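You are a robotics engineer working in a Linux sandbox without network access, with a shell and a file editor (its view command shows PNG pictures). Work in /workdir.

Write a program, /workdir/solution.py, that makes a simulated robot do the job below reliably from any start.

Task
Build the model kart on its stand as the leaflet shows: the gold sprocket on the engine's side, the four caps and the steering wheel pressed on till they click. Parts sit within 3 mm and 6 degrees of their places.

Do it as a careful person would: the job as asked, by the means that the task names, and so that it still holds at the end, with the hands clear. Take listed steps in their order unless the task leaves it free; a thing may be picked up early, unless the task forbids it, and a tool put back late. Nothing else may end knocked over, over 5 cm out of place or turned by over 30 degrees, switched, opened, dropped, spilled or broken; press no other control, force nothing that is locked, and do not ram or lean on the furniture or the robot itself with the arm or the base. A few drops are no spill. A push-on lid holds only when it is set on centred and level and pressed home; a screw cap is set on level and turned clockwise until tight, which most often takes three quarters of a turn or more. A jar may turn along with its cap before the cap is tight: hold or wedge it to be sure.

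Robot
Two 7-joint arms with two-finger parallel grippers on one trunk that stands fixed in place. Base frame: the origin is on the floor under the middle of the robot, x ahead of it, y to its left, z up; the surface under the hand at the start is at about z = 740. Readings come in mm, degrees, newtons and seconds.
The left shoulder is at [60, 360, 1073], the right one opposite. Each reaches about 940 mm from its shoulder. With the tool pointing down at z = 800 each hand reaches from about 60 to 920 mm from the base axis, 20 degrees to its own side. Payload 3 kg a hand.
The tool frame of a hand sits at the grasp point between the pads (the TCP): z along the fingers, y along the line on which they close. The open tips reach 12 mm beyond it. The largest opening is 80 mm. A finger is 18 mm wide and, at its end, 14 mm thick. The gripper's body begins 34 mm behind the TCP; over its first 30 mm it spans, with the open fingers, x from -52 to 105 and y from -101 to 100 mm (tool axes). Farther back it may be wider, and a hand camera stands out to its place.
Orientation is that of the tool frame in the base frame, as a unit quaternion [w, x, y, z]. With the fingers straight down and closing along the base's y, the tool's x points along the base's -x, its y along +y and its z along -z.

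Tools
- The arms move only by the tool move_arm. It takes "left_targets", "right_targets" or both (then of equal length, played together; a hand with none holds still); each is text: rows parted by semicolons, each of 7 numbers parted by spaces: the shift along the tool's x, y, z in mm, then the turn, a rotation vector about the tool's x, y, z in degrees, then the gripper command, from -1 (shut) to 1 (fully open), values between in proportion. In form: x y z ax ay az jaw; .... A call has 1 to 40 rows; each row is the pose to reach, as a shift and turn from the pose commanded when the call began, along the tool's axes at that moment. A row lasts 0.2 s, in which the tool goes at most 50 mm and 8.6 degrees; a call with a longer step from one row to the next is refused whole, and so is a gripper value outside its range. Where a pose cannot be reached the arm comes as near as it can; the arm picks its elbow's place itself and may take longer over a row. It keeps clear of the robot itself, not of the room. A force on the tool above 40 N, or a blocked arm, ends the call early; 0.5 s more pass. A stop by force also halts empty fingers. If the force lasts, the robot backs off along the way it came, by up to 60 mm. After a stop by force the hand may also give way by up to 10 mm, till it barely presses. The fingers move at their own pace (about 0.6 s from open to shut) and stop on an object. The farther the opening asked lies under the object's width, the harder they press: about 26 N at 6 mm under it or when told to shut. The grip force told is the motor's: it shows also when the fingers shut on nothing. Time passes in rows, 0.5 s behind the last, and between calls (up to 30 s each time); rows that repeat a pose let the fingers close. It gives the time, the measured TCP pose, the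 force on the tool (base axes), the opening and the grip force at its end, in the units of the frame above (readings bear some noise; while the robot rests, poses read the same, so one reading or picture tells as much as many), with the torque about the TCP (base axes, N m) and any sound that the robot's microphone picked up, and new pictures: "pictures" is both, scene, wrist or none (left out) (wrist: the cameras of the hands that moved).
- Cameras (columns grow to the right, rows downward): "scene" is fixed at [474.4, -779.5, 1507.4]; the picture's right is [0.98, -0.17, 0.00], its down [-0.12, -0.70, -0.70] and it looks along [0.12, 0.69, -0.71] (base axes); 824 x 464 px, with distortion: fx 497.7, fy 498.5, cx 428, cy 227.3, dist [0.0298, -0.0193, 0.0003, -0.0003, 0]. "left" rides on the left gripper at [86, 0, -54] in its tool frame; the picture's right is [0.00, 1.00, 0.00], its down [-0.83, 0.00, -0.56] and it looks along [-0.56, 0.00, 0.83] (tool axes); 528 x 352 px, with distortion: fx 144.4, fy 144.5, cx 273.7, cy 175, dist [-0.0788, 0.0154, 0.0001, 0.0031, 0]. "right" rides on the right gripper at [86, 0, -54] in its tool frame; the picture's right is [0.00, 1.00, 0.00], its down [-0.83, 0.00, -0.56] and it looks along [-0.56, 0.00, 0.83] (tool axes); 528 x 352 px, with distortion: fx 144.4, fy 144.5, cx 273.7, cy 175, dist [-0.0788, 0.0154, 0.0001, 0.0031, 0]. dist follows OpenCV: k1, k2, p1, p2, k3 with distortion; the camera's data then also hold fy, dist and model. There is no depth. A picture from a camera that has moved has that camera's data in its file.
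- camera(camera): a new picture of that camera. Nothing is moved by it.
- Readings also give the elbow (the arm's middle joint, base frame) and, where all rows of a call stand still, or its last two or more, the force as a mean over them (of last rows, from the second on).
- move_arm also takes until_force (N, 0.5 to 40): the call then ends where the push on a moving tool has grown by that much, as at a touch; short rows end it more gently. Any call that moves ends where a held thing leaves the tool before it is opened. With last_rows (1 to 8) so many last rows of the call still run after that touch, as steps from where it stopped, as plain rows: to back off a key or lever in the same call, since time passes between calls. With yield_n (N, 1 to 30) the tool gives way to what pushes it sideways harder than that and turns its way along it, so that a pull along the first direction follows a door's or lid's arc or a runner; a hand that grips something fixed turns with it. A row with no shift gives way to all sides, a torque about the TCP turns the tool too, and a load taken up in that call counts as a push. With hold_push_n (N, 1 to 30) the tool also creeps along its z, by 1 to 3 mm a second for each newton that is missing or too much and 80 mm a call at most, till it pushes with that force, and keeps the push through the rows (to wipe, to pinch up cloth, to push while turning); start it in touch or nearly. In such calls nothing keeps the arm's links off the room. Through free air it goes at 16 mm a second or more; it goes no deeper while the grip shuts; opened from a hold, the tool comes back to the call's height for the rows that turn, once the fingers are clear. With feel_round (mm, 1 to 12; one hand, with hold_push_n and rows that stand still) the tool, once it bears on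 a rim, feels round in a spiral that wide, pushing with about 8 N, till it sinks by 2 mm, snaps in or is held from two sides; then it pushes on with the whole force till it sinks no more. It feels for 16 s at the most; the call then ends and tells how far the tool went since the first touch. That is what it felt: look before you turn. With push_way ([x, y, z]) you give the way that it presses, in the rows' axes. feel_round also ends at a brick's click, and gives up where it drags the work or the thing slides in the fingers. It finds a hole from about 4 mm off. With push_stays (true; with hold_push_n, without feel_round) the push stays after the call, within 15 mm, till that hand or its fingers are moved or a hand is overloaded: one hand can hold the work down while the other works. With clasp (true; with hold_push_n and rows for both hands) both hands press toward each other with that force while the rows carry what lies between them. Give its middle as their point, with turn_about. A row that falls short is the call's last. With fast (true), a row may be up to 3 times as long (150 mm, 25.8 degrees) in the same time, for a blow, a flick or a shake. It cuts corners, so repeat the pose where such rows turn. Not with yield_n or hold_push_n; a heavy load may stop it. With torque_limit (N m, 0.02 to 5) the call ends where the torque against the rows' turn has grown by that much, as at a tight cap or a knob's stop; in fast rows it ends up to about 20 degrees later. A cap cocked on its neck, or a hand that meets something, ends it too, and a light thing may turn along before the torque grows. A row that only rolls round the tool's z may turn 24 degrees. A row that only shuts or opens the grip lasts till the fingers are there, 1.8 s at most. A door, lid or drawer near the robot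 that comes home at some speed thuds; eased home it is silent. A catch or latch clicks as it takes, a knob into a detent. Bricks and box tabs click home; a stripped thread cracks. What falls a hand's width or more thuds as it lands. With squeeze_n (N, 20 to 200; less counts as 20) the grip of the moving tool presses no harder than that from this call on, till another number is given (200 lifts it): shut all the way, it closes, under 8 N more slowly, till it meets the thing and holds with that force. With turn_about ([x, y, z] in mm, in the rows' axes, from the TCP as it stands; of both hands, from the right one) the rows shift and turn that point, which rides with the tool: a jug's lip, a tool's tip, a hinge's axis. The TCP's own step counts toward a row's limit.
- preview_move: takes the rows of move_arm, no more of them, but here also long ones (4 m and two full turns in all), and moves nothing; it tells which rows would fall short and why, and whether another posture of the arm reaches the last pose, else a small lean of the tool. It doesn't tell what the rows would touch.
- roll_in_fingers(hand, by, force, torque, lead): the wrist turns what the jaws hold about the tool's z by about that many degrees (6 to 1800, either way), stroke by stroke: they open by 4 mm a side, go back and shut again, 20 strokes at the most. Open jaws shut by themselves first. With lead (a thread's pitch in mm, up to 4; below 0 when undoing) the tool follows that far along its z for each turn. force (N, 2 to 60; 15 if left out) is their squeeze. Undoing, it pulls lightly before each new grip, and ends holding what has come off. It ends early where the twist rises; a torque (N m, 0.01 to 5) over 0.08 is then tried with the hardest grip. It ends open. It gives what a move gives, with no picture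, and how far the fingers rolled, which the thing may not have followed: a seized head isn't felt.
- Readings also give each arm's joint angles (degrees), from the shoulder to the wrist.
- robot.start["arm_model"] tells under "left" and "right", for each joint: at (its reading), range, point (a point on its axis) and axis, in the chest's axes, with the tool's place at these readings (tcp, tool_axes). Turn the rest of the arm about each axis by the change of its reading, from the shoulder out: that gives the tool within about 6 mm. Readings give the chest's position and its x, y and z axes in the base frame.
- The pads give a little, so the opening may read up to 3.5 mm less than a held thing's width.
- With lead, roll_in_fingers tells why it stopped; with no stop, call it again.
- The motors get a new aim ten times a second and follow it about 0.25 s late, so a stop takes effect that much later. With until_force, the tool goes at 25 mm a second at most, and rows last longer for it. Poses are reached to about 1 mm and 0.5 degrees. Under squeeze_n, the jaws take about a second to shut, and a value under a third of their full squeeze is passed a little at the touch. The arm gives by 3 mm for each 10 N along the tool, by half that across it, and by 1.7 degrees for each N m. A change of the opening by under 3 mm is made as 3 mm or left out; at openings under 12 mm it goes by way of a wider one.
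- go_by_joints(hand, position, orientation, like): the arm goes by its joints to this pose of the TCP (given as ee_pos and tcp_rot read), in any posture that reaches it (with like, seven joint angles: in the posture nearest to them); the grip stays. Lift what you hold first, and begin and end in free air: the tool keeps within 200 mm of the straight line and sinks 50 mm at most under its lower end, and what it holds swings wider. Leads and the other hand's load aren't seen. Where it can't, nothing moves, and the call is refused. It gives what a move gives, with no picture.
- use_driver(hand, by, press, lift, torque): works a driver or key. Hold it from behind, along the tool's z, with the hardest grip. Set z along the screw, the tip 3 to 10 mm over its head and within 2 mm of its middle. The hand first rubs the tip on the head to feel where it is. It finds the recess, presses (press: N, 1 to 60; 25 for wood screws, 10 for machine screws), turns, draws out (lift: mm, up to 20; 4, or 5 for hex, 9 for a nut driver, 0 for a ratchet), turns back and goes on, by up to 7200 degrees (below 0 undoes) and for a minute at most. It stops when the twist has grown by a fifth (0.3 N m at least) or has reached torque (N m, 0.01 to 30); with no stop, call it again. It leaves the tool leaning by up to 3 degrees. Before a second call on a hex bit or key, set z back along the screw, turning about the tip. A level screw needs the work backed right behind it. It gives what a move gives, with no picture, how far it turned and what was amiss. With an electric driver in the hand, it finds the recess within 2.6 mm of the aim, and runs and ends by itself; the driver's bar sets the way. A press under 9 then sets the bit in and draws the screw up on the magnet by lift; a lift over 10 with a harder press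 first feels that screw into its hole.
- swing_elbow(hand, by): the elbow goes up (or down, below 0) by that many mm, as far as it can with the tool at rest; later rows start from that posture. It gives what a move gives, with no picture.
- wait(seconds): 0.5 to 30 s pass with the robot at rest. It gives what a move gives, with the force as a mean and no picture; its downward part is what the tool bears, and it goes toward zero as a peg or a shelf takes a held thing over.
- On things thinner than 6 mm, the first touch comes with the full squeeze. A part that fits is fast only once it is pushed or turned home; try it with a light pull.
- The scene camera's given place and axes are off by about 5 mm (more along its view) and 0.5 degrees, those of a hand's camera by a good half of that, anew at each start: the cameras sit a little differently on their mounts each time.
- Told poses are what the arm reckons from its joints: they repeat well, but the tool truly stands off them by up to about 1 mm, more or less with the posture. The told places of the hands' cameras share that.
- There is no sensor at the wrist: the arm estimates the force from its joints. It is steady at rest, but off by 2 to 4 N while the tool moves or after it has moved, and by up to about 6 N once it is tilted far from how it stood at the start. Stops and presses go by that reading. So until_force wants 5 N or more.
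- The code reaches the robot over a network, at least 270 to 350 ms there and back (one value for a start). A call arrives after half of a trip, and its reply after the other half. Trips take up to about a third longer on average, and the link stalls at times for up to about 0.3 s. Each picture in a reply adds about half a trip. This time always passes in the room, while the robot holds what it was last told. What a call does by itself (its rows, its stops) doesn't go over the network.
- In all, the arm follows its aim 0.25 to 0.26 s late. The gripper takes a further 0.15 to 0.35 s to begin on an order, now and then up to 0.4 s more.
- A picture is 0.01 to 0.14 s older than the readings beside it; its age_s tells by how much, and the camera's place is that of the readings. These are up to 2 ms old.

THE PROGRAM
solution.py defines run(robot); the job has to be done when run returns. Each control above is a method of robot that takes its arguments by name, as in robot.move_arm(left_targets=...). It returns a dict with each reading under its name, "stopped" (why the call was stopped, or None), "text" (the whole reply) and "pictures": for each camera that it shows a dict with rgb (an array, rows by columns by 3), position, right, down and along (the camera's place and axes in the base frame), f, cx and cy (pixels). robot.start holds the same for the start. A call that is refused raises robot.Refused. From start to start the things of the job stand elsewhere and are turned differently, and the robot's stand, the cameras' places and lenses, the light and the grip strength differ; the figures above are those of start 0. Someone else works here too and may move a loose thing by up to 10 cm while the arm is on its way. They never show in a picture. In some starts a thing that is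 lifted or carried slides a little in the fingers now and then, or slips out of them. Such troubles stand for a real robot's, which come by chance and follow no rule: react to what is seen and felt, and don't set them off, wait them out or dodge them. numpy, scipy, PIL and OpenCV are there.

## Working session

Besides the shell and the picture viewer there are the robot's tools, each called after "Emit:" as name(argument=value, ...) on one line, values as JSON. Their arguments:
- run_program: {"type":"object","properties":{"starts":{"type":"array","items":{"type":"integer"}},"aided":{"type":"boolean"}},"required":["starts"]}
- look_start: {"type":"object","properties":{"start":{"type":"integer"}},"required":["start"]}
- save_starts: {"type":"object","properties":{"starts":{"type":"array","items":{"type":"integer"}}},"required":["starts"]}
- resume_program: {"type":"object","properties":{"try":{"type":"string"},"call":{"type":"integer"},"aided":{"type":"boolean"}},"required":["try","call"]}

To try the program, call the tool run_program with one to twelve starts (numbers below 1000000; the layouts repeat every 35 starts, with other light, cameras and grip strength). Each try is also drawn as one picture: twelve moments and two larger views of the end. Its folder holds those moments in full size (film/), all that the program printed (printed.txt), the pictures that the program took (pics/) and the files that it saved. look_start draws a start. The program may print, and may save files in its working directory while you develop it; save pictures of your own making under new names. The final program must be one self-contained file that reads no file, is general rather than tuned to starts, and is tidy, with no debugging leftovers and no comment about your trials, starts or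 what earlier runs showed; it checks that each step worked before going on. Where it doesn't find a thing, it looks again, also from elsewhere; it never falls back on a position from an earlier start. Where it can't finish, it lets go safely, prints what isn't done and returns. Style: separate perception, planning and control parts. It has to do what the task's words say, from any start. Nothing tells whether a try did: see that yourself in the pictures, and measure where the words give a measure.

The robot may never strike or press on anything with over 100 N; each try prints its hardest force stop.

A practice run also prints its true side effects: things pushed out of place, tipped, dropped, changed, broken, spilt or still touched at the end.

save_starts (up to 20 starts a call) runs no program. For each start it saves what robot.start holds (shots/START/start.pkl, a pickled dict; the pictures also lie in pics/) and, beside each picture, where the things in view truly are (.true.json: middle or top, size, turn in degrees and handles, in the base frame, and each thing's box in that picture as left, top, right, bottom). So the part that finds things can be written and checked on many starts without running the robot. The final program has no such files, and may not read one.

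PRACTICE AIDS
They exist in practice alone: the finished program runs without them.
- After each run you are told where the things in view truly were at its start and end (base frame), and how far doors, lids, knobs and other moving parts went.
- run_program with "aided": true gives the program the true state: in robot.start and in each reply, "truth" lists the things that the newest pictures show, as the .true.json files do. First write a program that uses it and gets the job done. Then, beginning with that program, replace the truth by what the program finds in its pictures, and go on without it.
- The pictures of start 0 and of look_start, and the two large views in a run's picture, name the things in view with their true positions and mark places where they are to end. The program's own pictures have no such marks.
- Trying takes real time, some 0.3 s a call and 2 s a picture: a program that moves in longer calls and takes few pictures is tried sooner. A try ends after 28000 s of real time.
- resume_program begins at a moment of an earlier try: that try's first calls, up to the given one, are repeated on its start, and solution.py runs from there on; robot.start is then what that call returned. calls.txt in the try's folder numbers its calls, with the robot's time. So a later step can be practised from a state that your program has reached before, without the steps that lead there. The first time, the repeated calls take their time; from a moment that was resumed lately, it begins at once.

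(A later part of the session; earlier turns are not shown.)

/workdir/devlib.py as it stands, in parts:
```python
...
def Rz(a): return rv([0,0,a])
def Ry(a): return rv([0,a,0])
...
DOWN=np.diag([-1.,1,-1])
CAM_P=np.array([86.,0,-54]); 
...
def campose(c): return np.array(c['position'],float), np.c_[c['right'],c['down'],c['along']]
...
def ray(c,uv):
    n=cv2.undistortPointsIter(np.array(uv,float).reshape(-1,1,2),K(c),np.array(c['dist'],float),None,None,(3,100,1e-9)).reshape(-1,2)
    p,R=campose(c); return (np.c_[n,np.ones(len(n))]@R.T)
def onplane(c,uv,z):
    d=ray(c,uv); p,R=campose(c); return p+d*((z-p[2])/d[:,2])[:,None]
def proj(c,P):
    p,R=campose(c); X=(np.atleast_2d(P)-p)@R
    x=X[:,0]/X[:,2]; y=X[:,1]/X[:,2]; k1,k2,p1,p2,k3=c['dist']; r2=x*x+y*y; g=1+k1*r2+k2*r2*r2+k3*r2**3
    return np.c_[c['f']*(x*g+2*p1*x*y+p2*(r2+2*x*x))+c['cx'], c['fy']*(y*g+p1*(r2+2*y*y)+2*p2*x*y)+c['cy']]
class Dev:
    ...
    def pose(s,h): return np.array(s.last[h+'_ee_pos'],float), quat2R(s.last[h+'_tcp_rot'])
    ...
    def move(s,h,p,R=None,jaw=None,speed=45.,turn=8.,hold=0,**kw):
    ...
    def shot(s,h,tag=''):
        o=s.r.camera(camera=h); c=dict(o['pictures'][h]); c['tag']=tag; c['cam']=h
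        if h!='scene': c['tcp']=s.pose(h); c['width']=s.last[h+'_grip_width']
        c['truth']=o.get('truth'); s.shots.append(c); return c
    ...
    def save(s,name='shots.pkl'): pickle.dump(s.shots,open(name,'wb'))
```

View /workdir/v/a.png

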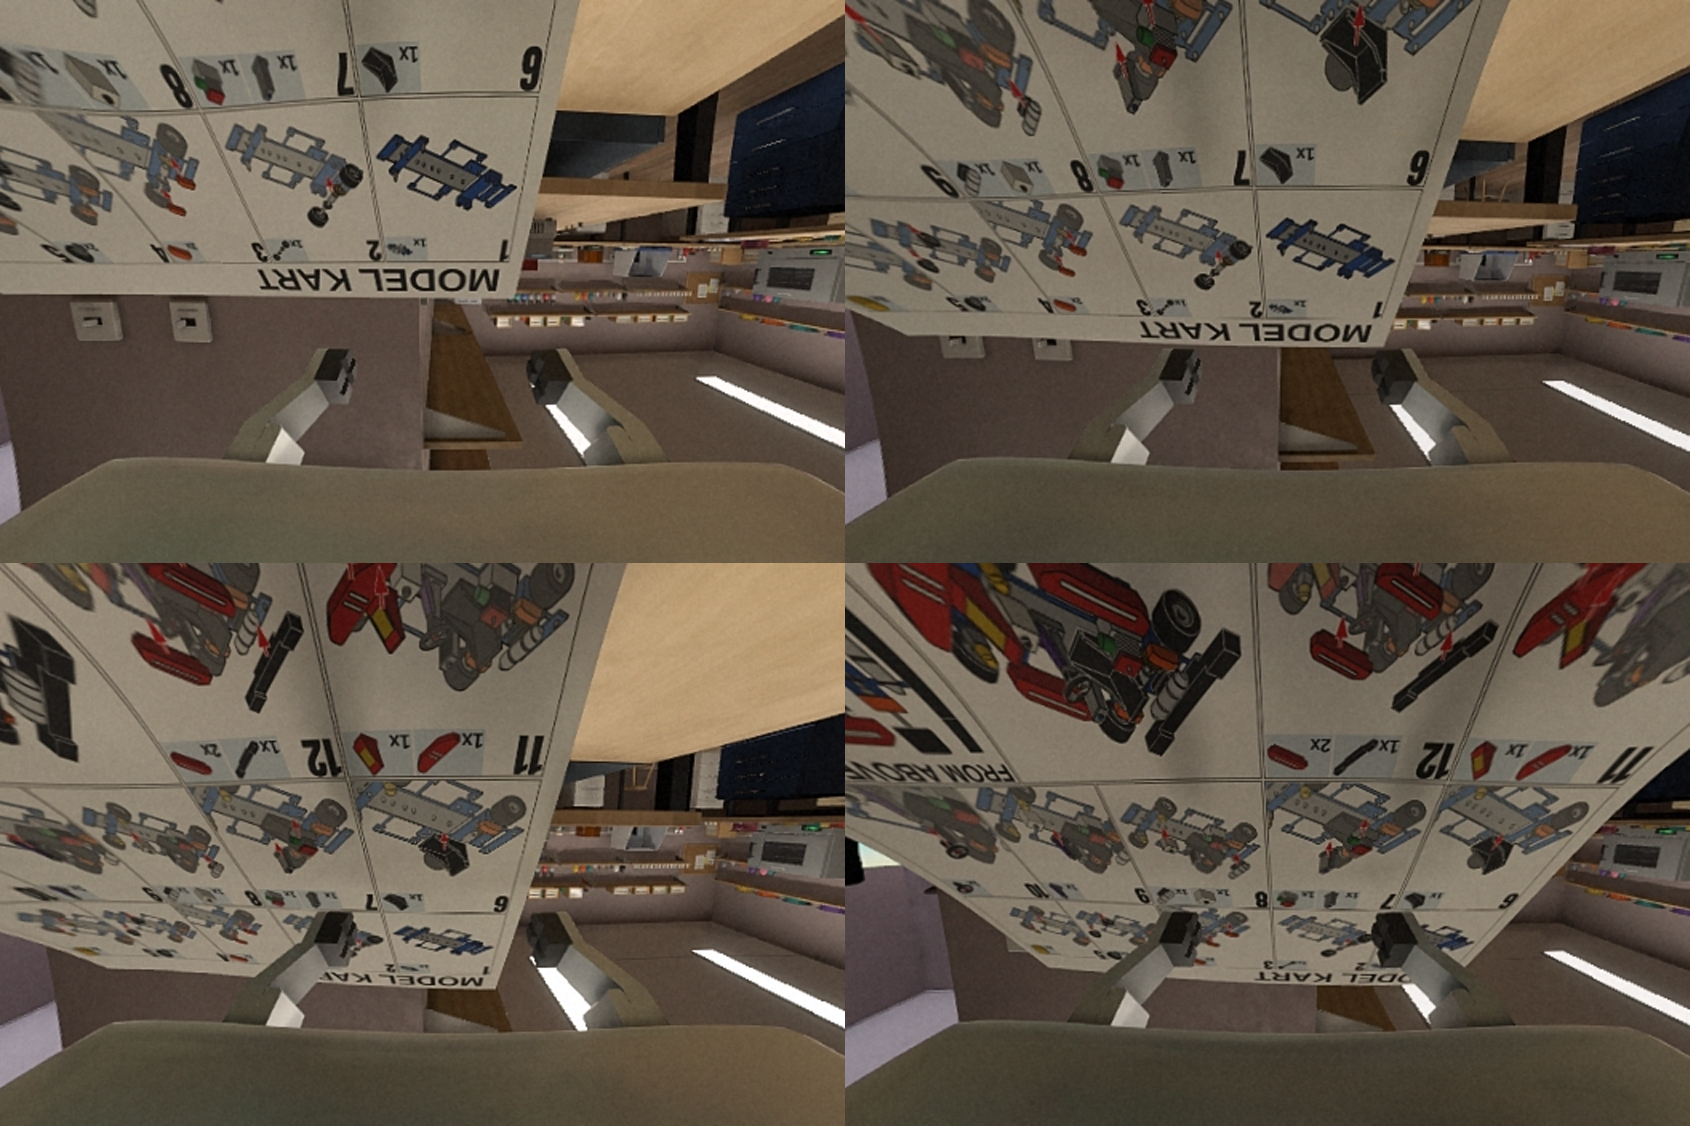

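View /workdir/runs/004_start0/film.png

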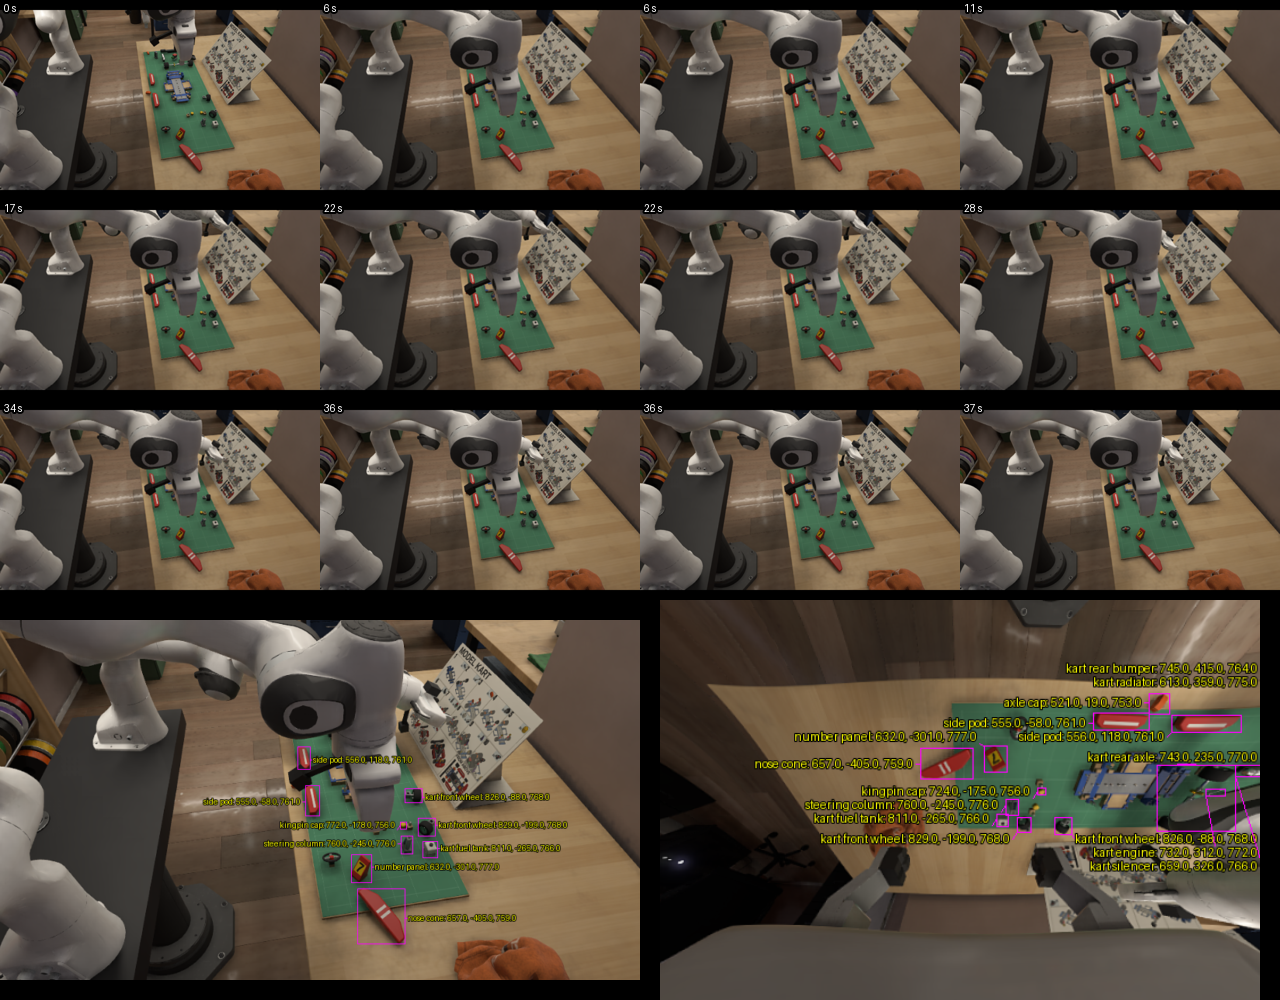

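```bash
cd /workdir; python3 -c "
from devlib import *
d=pickle.load(open('shots/27/start.pkl','rb')); c=d['pictures']['scene']
im=c['rgb'][:,:,::-1].copy()
P=np.array([[918,-141,740],[918,276,740],[1058,276,1005],[1058,-141,1005]])+[-250,-50,0]
for u in proj(c,P): cv2.circle(im,tuple(int(x) for x in u),3,(0,0,255),-1)
cv2.imwrite('v/a.png',cv2.resize(im,None,fx=1.5,fy=1.5))
print(d['text'])
"

```

```text
time: 0.0
left_ee_pos: [464.0, 247.8, 1081.2]
left_tcp_rot: [0.0, 0.0, 1.0, 0.0]
left_wrist_force: [0.0, 0.0, 0.0]
left_wrist_torque: [0.0, 0.0, 0.0]
left_grip_width: 80.0
left_grasp_force: 0.0
left_joint angles: [6.0, -23.1, 8.8, 140.9, 3.9, 62.0, 12.2]
left_elbow: [10.0, 352.0, 1396.0]
right_ee_pos: [482.9, -180.3, 1067.6]
right_tcp_rot: [0.0, 0.001, 1.0, 0.0]
right_wrist_force: [0.0, 0.0, 0.0]
right_wrist_torque: [0.0, 0.0, 0.0]
right_grip_width: 80.0
right_grasp_force: 0.1
right_joint angles: [14.9, -14.9, 7.7, 135.4, 2.3, 59.4, 21.3]
right_elbow: [55.0, -350.0, 1399.0]
chest position: [-0.1, 0.1, 1073.1]
chest axes: [[1.0, -0.0004, 0.0], [0.0004, 1.0, 0.0], [0.0, 0.0, 1.0]]
```

View /workdir/v/a.png

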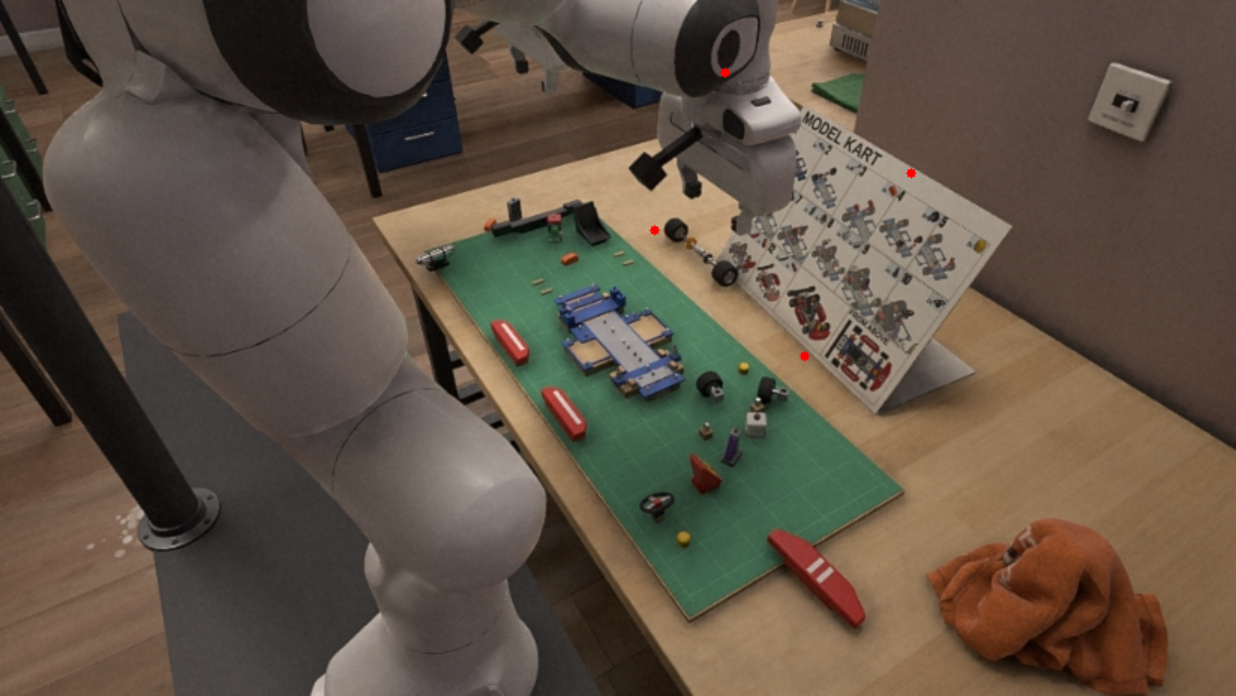

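```bash
cd /workdir; python3 -c "
from devlib import *
d=pickle.load(open('shots/27/start.pkl','rb')); c=d['pictures']['scene']
b=onplane(c,np.array([[877,413],[722,268]])/1.5,740); print(b)
r=ray(c,[np.array([1011,227])/1.5])[0]; p=c['position']; print(p+r*(b[0,1]-p[1])/r[1]); print(p+r*(1005-p[2])/r[2])
r=ray(c,[np.array([803,107])/1.5])[0]; p=c['position'];  print(p+r*(1005-p[2])/r[2])
"

```

```text
[[ 674.75260063 -332.70340586  740.        ]
 [ 701.68502129   60.63535984  740.        ]]
[ 837.67782782 -332.70340586  985.97975012]
[ 806.92674229 -349.06004429 1005.        ]
[ 828.22057597   50.0435879  1005.        ]
```

```bash
cd /workdir; cat > solution.py <<'EOF'
import sys, os, time
sys.path.insert(0,'/workdir')
from devlib import *
def run(robot):
    D=Dev(robot)
    Y=Rz(-3.5)
    up=np.array([134.,0,265]); up/=np.linalg.norm(up); n=np.array([-up[2],0,up[0]])
    R=Y@Ry(-np.degrees(np.arccos(n[2])))@DOWN
    D.move('left',[464,400,1080],DOWN)
    h='right'
    D.move(h,[600,-200,1050],R)
    for i,v in enumerate((225,170,120,75,35)):
        ys=[42,126,210,294,378]
        for y in (ys if i%2==0 else ys[::-1]):
            cam=np.array([675,-333,740.])+Y@(up*v+n*85+[0,y,0])
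            D.move(h,cam-R@CAM_P,R)
            D.shot(h,'leaf')
    D.save()
EOF
```

```text
(no output)
```

Emit:
run_program(starts=[27], aided=true)

```text
start 27: the program ran to its end; ended at 52 s after 52 calls; force stops 0; side effects: none; picture: runs/005_start27/film.png
truly, at the start (base frame, mm): kart rear axle middle [694.0, 124.0, 760.0], turned -3.0 degrees; kart front wheel middle [569.0, -230.0, 768.0], turned 36.0 degrees; side pod middle [306.0, 68.0, 761.0], turned -90.0 degrees; kart front wheel middle [500.0, -181.0, 768.0], turned -9.0 degrees; side pod middle [305.0, -108.0, 761.0], turned -90.0 degrees; kart seat middle [561.0, 277.0, 779.0], turned -90.0 degrees; kart engine middle [501.0, 305.0, 772.0], turned -119.0 degrees; kart radiator middle [469.0, 412.0, 765.0], turned 106.0 degrees; kart silencer middle [287.0, 337.0, 766.0], turned -84.0 degrees; steering column middle [456.0, -284.0, 776.0], turned -155.0 degrees; kart fuel tank middle [511.0, -264.0, 766.0], turned 144.0 degrees; number panel middle [400.0, -301.0, 777.0], turned -3.0 degrees; nose cone middle [431.0, -475.0, 756.0], turned 8.0 degrees; kart rear bumper middle [495.0, 365.0, 764.0], turned -90.0 degrees; axle cap middle [421.0, 424.0, 747.0], turned -138.0 degrees; kingpin cap middle [572.0, -160.0, 756.0], turned -22.0 degrees
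truly, at the end (base frame, mm): kart rear axle middle [694.0, 124.0, 760.0], turned -3.0 degrees; kart front wheel middle [569.0, -230.0, 768.0], turned 36.0 degrees; side pod middle [306.0, 68.0, 761.0], turned -90.0 degrees; kart front wheel middle [500.0, -181.0, 768.0], turned -9.0 degrees; side pod middle [305.0, -108.0, 761.0], turned -90.0 degrees; kart seat middle [561.0, 277.0, 779.0], turned -90.0 degrees; kart engine middle [501.0, 305.0, 772.0], turned -119.0 degrees; kart radiator middle [469.0, 412.0, 765.0], turned 106.0 degrees; kart silencer middle [287.0, 337.0, 766.0], turned -84.0 degrees; steering column middle [456.0, -284.0, 776.0], turned -155.0 degrees; kart fuel tank middle [511.0, -264.0, 766.0], turned 144.0 degrees; number panel middle [400.0, -301.0, 777.0], turned -3.0 degrees; nose cone middle [431.0, -475.0, 756.0], turned 8.0 degrees; kart rear bumper middle [495.0, 365.0, 764.0], turned -90.0 degrees; axle cap middle [421.0, 424.0, 747.0], turned -138.0 degrees; kingpin cap middle [572.0, -160.0, 756.0], turned -22.0 degrees
move right [ 790.  -298.  1031.5] err 2.1 0.3 None [-105.8, -74.9, 97.4, 106.4, 130.8, 29.5, -62.4]
move right [780.6 -44.9 982.4] err 2.7 0.3 None [-100.4, -73.6, 114.4, 91.0, 82.0, 3.3, -10.0]
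move right [763.2  40.3 937.8] err 17.7 0.2 None [-124.5, -74.4, 142.7, 40.7, 150.3, -33.1, -99.3]
```

```bash
cd /workdir; cat > mosaic.py <<'EOF'
from devlib import *
from scipy.optimize import minimize
S=pickle.load(open('runs/005_start27/shots.pkl','rb'))
def frame(q):
    Y=Rz(-3.5+q[0]); up=Ry(q[1])@np.array([134.,0,265]); up/=np.linalg.norm(up); n=np.array([-up[2],0,up[0]])
    return np.array([675,-333,740.])+Y@n*q[2], Y@np.array([0,1.,0]), Y@up
def rect(c,q,s):
    o,a,b=frame(q); u,v=np.meshgrid(np.arange(440,-20,-s),np.arange(310,-10,-s))
    P=o+u.reshape(-1,1)*a+v.reshape(-1,1)*b
    uv=proj(c,P).astype(np.float32).reshape(*u.shape,2); p,R=campose(c); X=((P-p)@R).reshape(*u.shape,3)
    d=np.linalg.norm(X,axis=2)
    ok=(X[...,2]>0.45*d)&(uv[...,0]>2)&(uv[...,0]<525)&(uv[...,1]>2)&(uv[...,1]<210)
    return cv2.remap(c['rgb'],uv[...,0],uv[...,1],cv2.INTER_CUBIC).astype(np.float32),ok*(85/d)**8
def cost(q):
    L=[rect(c,q,2.) for c in S]; W=sum(w for _,w in L)+1e-9; m=sum(i[...,1]*w for i,w in L)/W
    return sum((w*(i[...,1]-m)**2).sum() for i,w in L)/W.sum()
r=minimize(cost,[0,0,0],method='Nelder-Mead',options=dict(initial_simplex=[[0,0,0],[1,0,0],[0,2,0],[0,0,6]],maxfev=120)); print(r.x,r.fun)
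L=[rect(c,r.x,0.25) for c in S]; L=[(i,w**2) for i,w in L]; W=sum(w for _,w in L)+1e-19; m=sum(i*w[...,None] for i,w in L)/W[...,None]
m=np.clip(m*255/np.percentile(m,90,axis=(0,1)),0,255)
cv2.imwrite('v/leaf.png',m[:,:,::-1])
EOF
python3 mosaic.py
```

```text
[-0.93783641  3.10321938  4.1627106 ] 133.26656315540865/workdir/mosaic.py:10: RuntimeWarning: overflow encountered in cast
  uv=proj(c,P).astype(np.float32).reshape(*u.shape,2); p,R=campose(c); X=((P-p)@R).reshape(*u.shape,3)
[ WARN:0@20.295] global loadsave.cpp:1063 imwrite_ Unsupported depth image for selected encoder is fallbacked to CV_8U.
```

View /workdir/v/leaf.png

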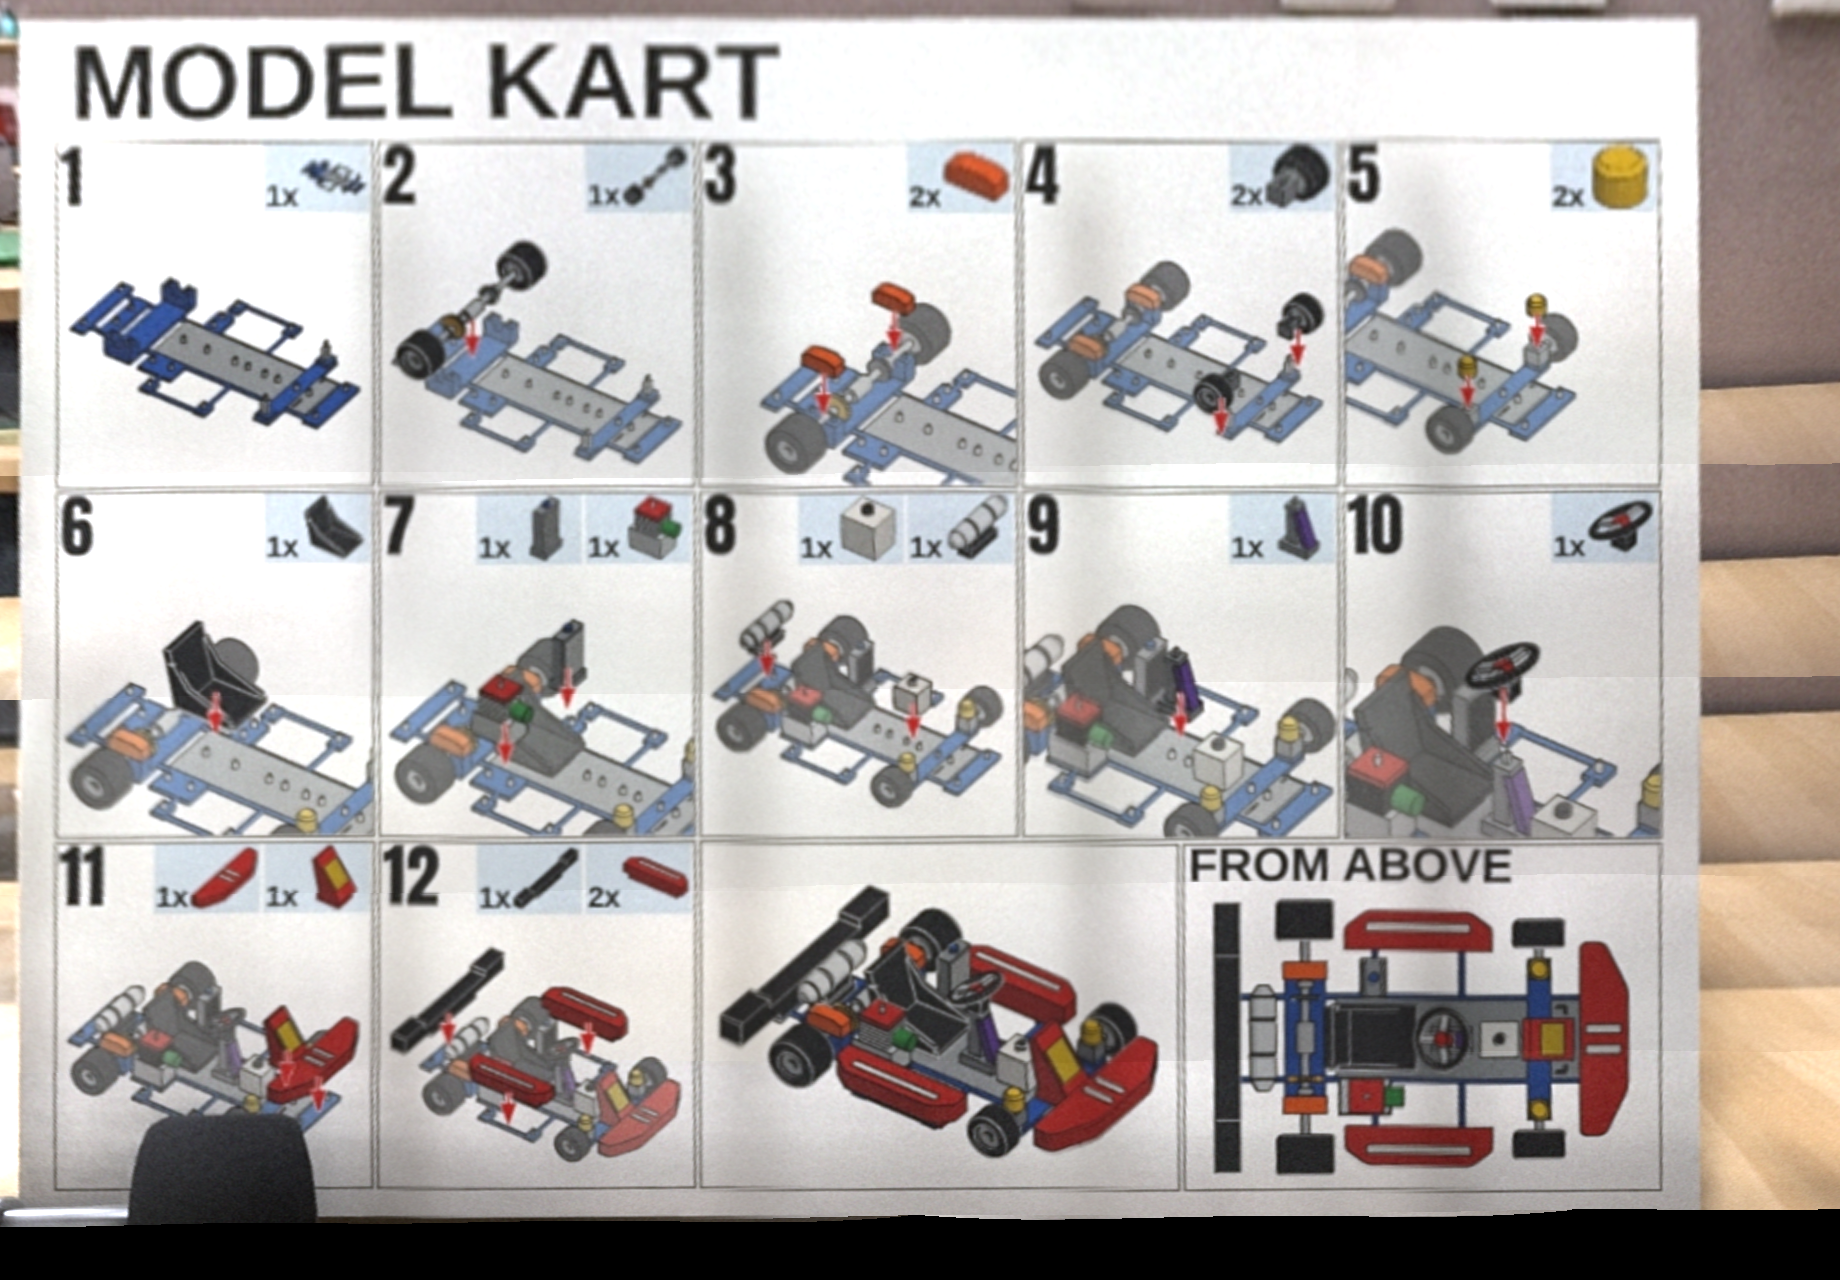

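```bash
cd /workdir
python3 -c "
from devlib import *
d=pickle.load(open('shots/27/start.pkl','rb')); c=d['pictures']['scene']
print(onplane(c,np.array([[657,504],[684,538],[570,259],[620,338],[706,431],[758,404]])/1.5,765))
for s in range(35):
    d=pickle.load(open(f'shots/{s}/start.pkl','rb'))
    o=[]
    for h in ('left','right'):
        g=d['pictures'][h]['rgb'].astype(float).mean(2)
        a=cv2.GaussianBlur(g,(0,0),0.7); b=cv2.GaussianBlur(g,(0,0),2)
        ga=np.hypot(*np.gradient(a)); gb=np.hypot(*np.gradient(b))
        o.append('%.2f %3.0f n%.1f'%(np.percentile(ga,99.5)/np.percentile(gb,99.5),g[50:200].mean(),(g-b)[320:350,100:400].std()))
    print(s,o,end=' | ' if s%2==0 else '\n')
"; pip list 2>/dev/null | head -50; which gcc g++ cc
```

```text
[[ 321.44185338 -315.21061184  765.        ]
 [ 321.73862077 -371.35590548  765.        ]
 [ 474.73755402  193.04214641  765.        ]
 [ 440.37455872  -30.72254687  765.        ]
 [ 439.53992859 -251.63333444  765.        ]
 [ 528.444821   -249.27507162  765.        ]]
0 ['2.22  77 n1.6', '1.91  83 n2.1'] | 1 ['2.00  91 n0.8', '1.88  85 n0.6']
2 ['1.96  69 n0.8', '1.86  88 n0.6'] | 3 ['1.97  80 n0.6', '1.76  91 n1.0']
4 ['1.92  88 n2.0', '1.92  73 n2.0'] | 5 ['1.87 126 n1.1', '2.08 103 n1.2']
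6 ['1.73  81 n1.7', '1.90  91 n2.0'] | 7 ['1.90 112 n2.0', '1.97 110 n0.6']
8 ['1.82  99 n2.1', '1.90  95 n0.8'] | 9 ['1.75  89 n0.8', '1.93 102 n0.8']
10 ['1.96 103 n0.7', '1.78 100 n1.9'] | 11 ['1.80  99 n2.2', '1.77 103 n0.9']
12 ['1.97  88 n2.0', '1.91  95 n2.1'] | 13 ['1.73  84 n2.2', '1.96  85 n2.2']
14 ['1.66  97 n1.1', '1.92  76 n1.7'] | 15 ['1.95  92 n0.7', '2.25  99 n0.9']
16 ['1.98  86 n1.7', '2.02 109 n1.0'] | 17 ['2.02  85 n0.8', '1.67  86 n1.7']
18 ['2.11  98 n0.7', '2.01 108 n2.1'] | 19 ['1.94  99 n1.3', '2.25 109 n0.6']
20 ['1.98  92 n1.2', '1.83  54 n2.1'] | 21 ['1.86  92 n0.8', '1.70  70 n1.7']
22 ['1.67  79 n1.8', '2.11 100 n0.6'] | 23 ['2.23  94 n0.6', '2.14 101 n1.4']
24 ['1.86  99 n1.1', '2.20  88 n0.8'] | 25 ['2.08  78 n0.6', '2.36  83 n0.9']
26 ['2.21 109 n0.9', '1.77  94 n1.6'] | 27 ['2.12  86 n0.7', '1.99  98 n1.5']
28 ['2.20  97 n1.1', '1.81 108 n0.8'] | 29 ['2.06 111 n1.1', '2.18  82 n2.0']
30 ['1.94  96 n0.7', '1.79 121 n1.2'] | 31 ['1.97 106 n1.9', '2.00 127 n1.2']
32 ['1.96 110 n2.1', '1.78  80 n1.3'] | 33 ['1.88  91 n2.0', '1.72  98 n0.6']
34 ['1.70  85 n1.1', '1.62  81 n1.0'] | which: no gcc in (/usr/local/sbin:/usr/local/bin:/usr/sbin:/usr/bin:/sbin:/bin)
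which: no g++ in (/usr/local/sbin:/usr/local/bin:/usr/sbin:/usr/bin:/sbin:/bin)
which: no cc in (/usr/local/sbin:/usr/local/bin:/usr/sbin:/usr/bin:/sbin:/bin)
```

```bash
cd /workdir; cat > solution.py <<'EOF'
import sys, os, time
sys.path.insert(0,'/workdir')
from devlib import *
def view(D,h,target,yaw,tilt,el,tag,zmin=822):
    R=Rz(yaw)@Ry(-tilt)@DOWN
    low=min((R@np.array(q))[2] for q in ([9,0,12],[-9,0,12],[108,0,-35],[70,0,-30]))
    z=zmin-low; cz=z+(R@CAM_P)[2]
    cam=np.array(target,float)-Rz(yaw)@[(cz-target[2])/np.tan(np.radians(el)),0,0]; cam[2]=cz
    p=cam-R@CAM_P
    p0,R0=D.pose(h)
    D.move(h,p,R,hold=1); D.shot(h,tag)
def run(robot):
    D=Dev(robot); t0=time.time()
    D.move('right',[480,-480,1080],DOWN)
    h='left'
    D.move(h,[450,100,900],DOWN)
    yaws=[90,45,0,-45,-90,-135,-180]
    D.move(h,[450,100,900],Rz(90)@DOWN)
    T=[('ch_rear',(443,45,770),800),('ch_mid',(443,-45,770),800),('ch_front',(443,-135,770),800),('pod',(306,68,761),800),('cap',(475,193,756),815),('seat',(561,277,779),822),('engine',(501,305,772),822),('silencer',(287,337,766),800),('radiator',(469,412,765),815),('bumper',(495,365,764),822)]
    for i,(n,t,zm) in enumerate(T):
        for y in (yaws if i%2==0 else yaws[::-1]):
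            view(D,h,t,y,0 if n.startswith('ch') else 12,65 if n.startswith('ch') else 48,n,zm)
        p,R=D.pose(h); D.move(h,[p[0],p[1],860],R)
    print('time',time.time()-t0,D.last['time'])
    D.move(h,[450,400,1050],DOWN)
    h='right'
    yaws=[-90,-45,0,45,90,135,180]
    D.move(h,[480,-300,900],Rz(-90)@DOWN)
    T=[('wheel',(500,-181,768),815),('tank',(511,-264,766),815),('column',(456,-284,776),815),('panel',(400,-301,777),815),('steer',(321,-315,770),815),('kcap',(321,-371,756),800),('nose',(431,-475,756),800)]
    for i,(n,t,zm) in enumerate(T):
        for y in (yaws if i%2==0 else yaws[::-1]):
            view(D,h,t,y,12,48,n,zm)
        p,R=D.pose(h); D.move(h,[p[0],p[1],860],R)
    print('time',time.time()-t0,D.last['time'])
    D.save()
EOF
```

```text
(no output)
```

Emit:
run_program(starts=[27], aided=true)

```text
start 27: the program ran to its end; ended at 344 s after 260 calls; force stops 0; side effects: none; picture: runs/006_start27/film.png
truly, at the start (base frame, mm): kart rear axle middle [694.0, 124.0, 760.0], turned -3.0 degrees; kart front wheel middle [569.0, -230.0, 768.0], turned 36.0 degrees; side pod middle [306.0, 68.0, 761.0], turned -90.0 degrees; kart front wheel middle [500.0, -181.0, 768.0], turned -9.0 degrees; side pod middle [305.0, -108.0, 761.0], turned -90.0 degrees; kart seat middle [561.0, 277.0, 779.0], turned -90.0 degrees; kart engine middle [501.0, 305.0, 772.0], turned -119.0 degrees; kart radiator middle [469.0, 412.0, 765.0], turned 106.0 degrees; kart silencer middle [287.0, 337.0, 766.0], turned -84.0 degrees; steering column middle [456.0, -284.0, 776.0], turned -155.0 degrees; kart fuel tank middle [511.0, -264.0, 766.0], turned 144.0 degrees; number panel middle [400.0, -301.0, 777.0], turned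 -3.0 degrees; nose cone middle [431.0, -475.0, 756.0], turned 8.0 degrees; kart rear bumper middle [495.0, 365.0, 764.0], turned -90.0 degrees; axle cap middle [421.0, 424.0, 747.0], turned -138.0 degrees; kingpin cap middle [572.0, -160.0, 756.0], turned -22.0 degrees
truly, at the end (base frame, mm): kart rear axle middle [694.0, 124.0, 760.0], turned -3.0 degrees; kart front wheel middle [569.0, -230.0, 768.0], turned 36.0 degrees; side pod middle [306.0, 68.0, 761.0], turned -90.0 degrees; kart front wheel middle [500.0, -181.0, 768.0], turned -9.0 degrees; side pod middle [305.0, -108.0, 761.0], turned -90.0 degrees; kart seat middle [561.0, 277.0, 779.0], turned -90.0 degrees; kart engine middle [501.0, 305.0, 772.0], turned -119.0 degrees; kart radiator middle [469.0, 412.0, 765.0], turned 106.0 degrees; kart silencer middle [287.0, 337.0, 766.0], turned -84.0 degrees; steering column middle [456.0, -284.0, 776.0], turned -155.0 degrees; kart fuel tank middle [511.0, -264.0, 766.0], turned 144.0 degrees; number panel middle [400.0, -301.0, 777.0], turned -3.0 degrees; nose cone middle [431.0, -475.0, 756.0], turned 8.0 degrees; kart rear bumper middle [495.0, 365.0, 764.0], turned -90.0 degrees; axle cap middle [421.0, 424.0, 747.0], turned -138.0 degrees; kingpin cap middle [572.0, -160.0, 756.0], turned -22.0 degrees
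move left [266.  337.  813.6] err 25.5 0.4 None [-54.3, -24.1, 78.5, 173.8, 52.6, 36.3, -209.2]
move left [272.1 322.1 813.6] err 5.9 7.0 None [-56.5, -68.7, 95.4, 173.7, 90.1, 80.2, -190.9]
move left [287.  316.  813.6] err 9.3 44.5 None [-57.5, -65.0, 94.3, 173.8, 89.9, 77.0, -184.5]
move left [301.9 322.1 813.6] err 18.2 81.9 None [-58.7, -61.0, 93.6, 173.8, 90.1, 73.3, -178.4]
move left [308.  337.  813.6] err 24.6 118.1 None [-60.0, -56.5, 92.6, 173.8, 89.8, 69.0, -171.1]
move left [301.9 351.9 813.6] err 30.5 159.2 None [-60.6, -54.4, 92.5, 173.8, 90.2, 66.8, -168.2]
move left [287.  358.  813.6] err 19.5 88.8 None [-58.5, -21.4, 81.6, 173.8, 50.4, 33.2, -209.1]
move left [289.4 338.7 860. ] err 24.0 0.5 None [-49.0, -29.6, 72.1, 173.8, 49.7, 42.6, -208.5]
move left [469.  418.6 828.6] err 96.3 43.7 None [4.3, -1.5, -6.5, 163.6, -21.0, 28.1, -209.1]
move left [473.7 416.7 828.6] err 56.7 50.7 None [83.5, -54.3, -95.9, 154.3, -84.8, 66.7, -208.7]
move left [475.6 412.  828.6] err 56.2 95.4 None [82.5, -63.0, -95.3, 154.2, -88.7, 74.5, -208.8]
move left [473.7 407.3 828.6] err 51.3 140.3 None [82.7, -60.8, -95.4, 154.2, -88.2, 72.5, -208.6]
move left [495.  364.4 835.6] err 2.1 0.8 None [162.9, -9.9, -163.9, 147.7, -33.3, 26.4, 118.7]
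move left [494.6 365.5 860. ] err 2.2 0.7 None [161.7, -6.2, -161.7, 148.5, -29.5, 28.8, 116.3]
time 108.64181232452393 204.2
time 181.1582794189453 343.5
```

```bash
cd /workdir; cat >> devlib.py <<'EOF'
def virt(c,target,half,px=420,gain=1.25,gamma=0.8):
    """re-aimed pinhole crop of picture c round target; returns image, projector"""
    p,R=campose(c); a=np.array(target,float)-p; d=np.linalg.norm(a); a/=d
    r=np.cross(a,[0,0,1.]); 
    if np.linalg.norm(r)<0.2: r=-R[:,0]-a*(a@-R[:,0])
    r/=np.linalg.norm(r); dn=np.cross(a,r); f=px/2/half*d
    u,v=np.meshgrid(np.arange(px)-px/2+.5,np.arange(px)-px/2+.5)
    P=p+(a*f+u.reshape(-1,1)*r+v.reshape(-1,1)*dn)
    uv=np.clip(proj(c,P),-1e4,1e4).astype(np.float32).reshape(px,px,2)
    im=cv2.remap(c['rgb'],uv[...,0],uv[...,1],cv2.INTER_LANCZOS4)
    im=np.clip(255*(im/255.*gain)**gamma,0,255).astype(np.uint8)[:,:,::-1].copy()
    def pr(X):
        X=np.atleast_2d(X)-p; return np.c_[X@r/(X@a)*f+px/2-.5,X@dn/(X@a)*f+px/2-.5]
    return im,pr
def sheet(ims,cols,name):
    ims=list(ims)
    while len(ims)%cols: ims.append(np.zeros_like(ims[0]))
    cv2.imwrite(name,np.vstack([np.hstack(ims[i:i+cols]) for i in range(0,len(ims),cols)]))
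EOF
python3 -c "
from devlib import *
S=pickle.load(open('runs/006_start27/shots.pkl','rb'))
for n,t in (('ch_rear',(443,45,770)),('ch_front',(443,-135,770)),('ch_mid',(443,-45,770))):
    L=[c for c in S if c['tag']==n]
    sheet([virt(c,t,70,600)[0] for c in L[:6]],3,f'v/{n}.png')
"

```

```text
(no output)
```

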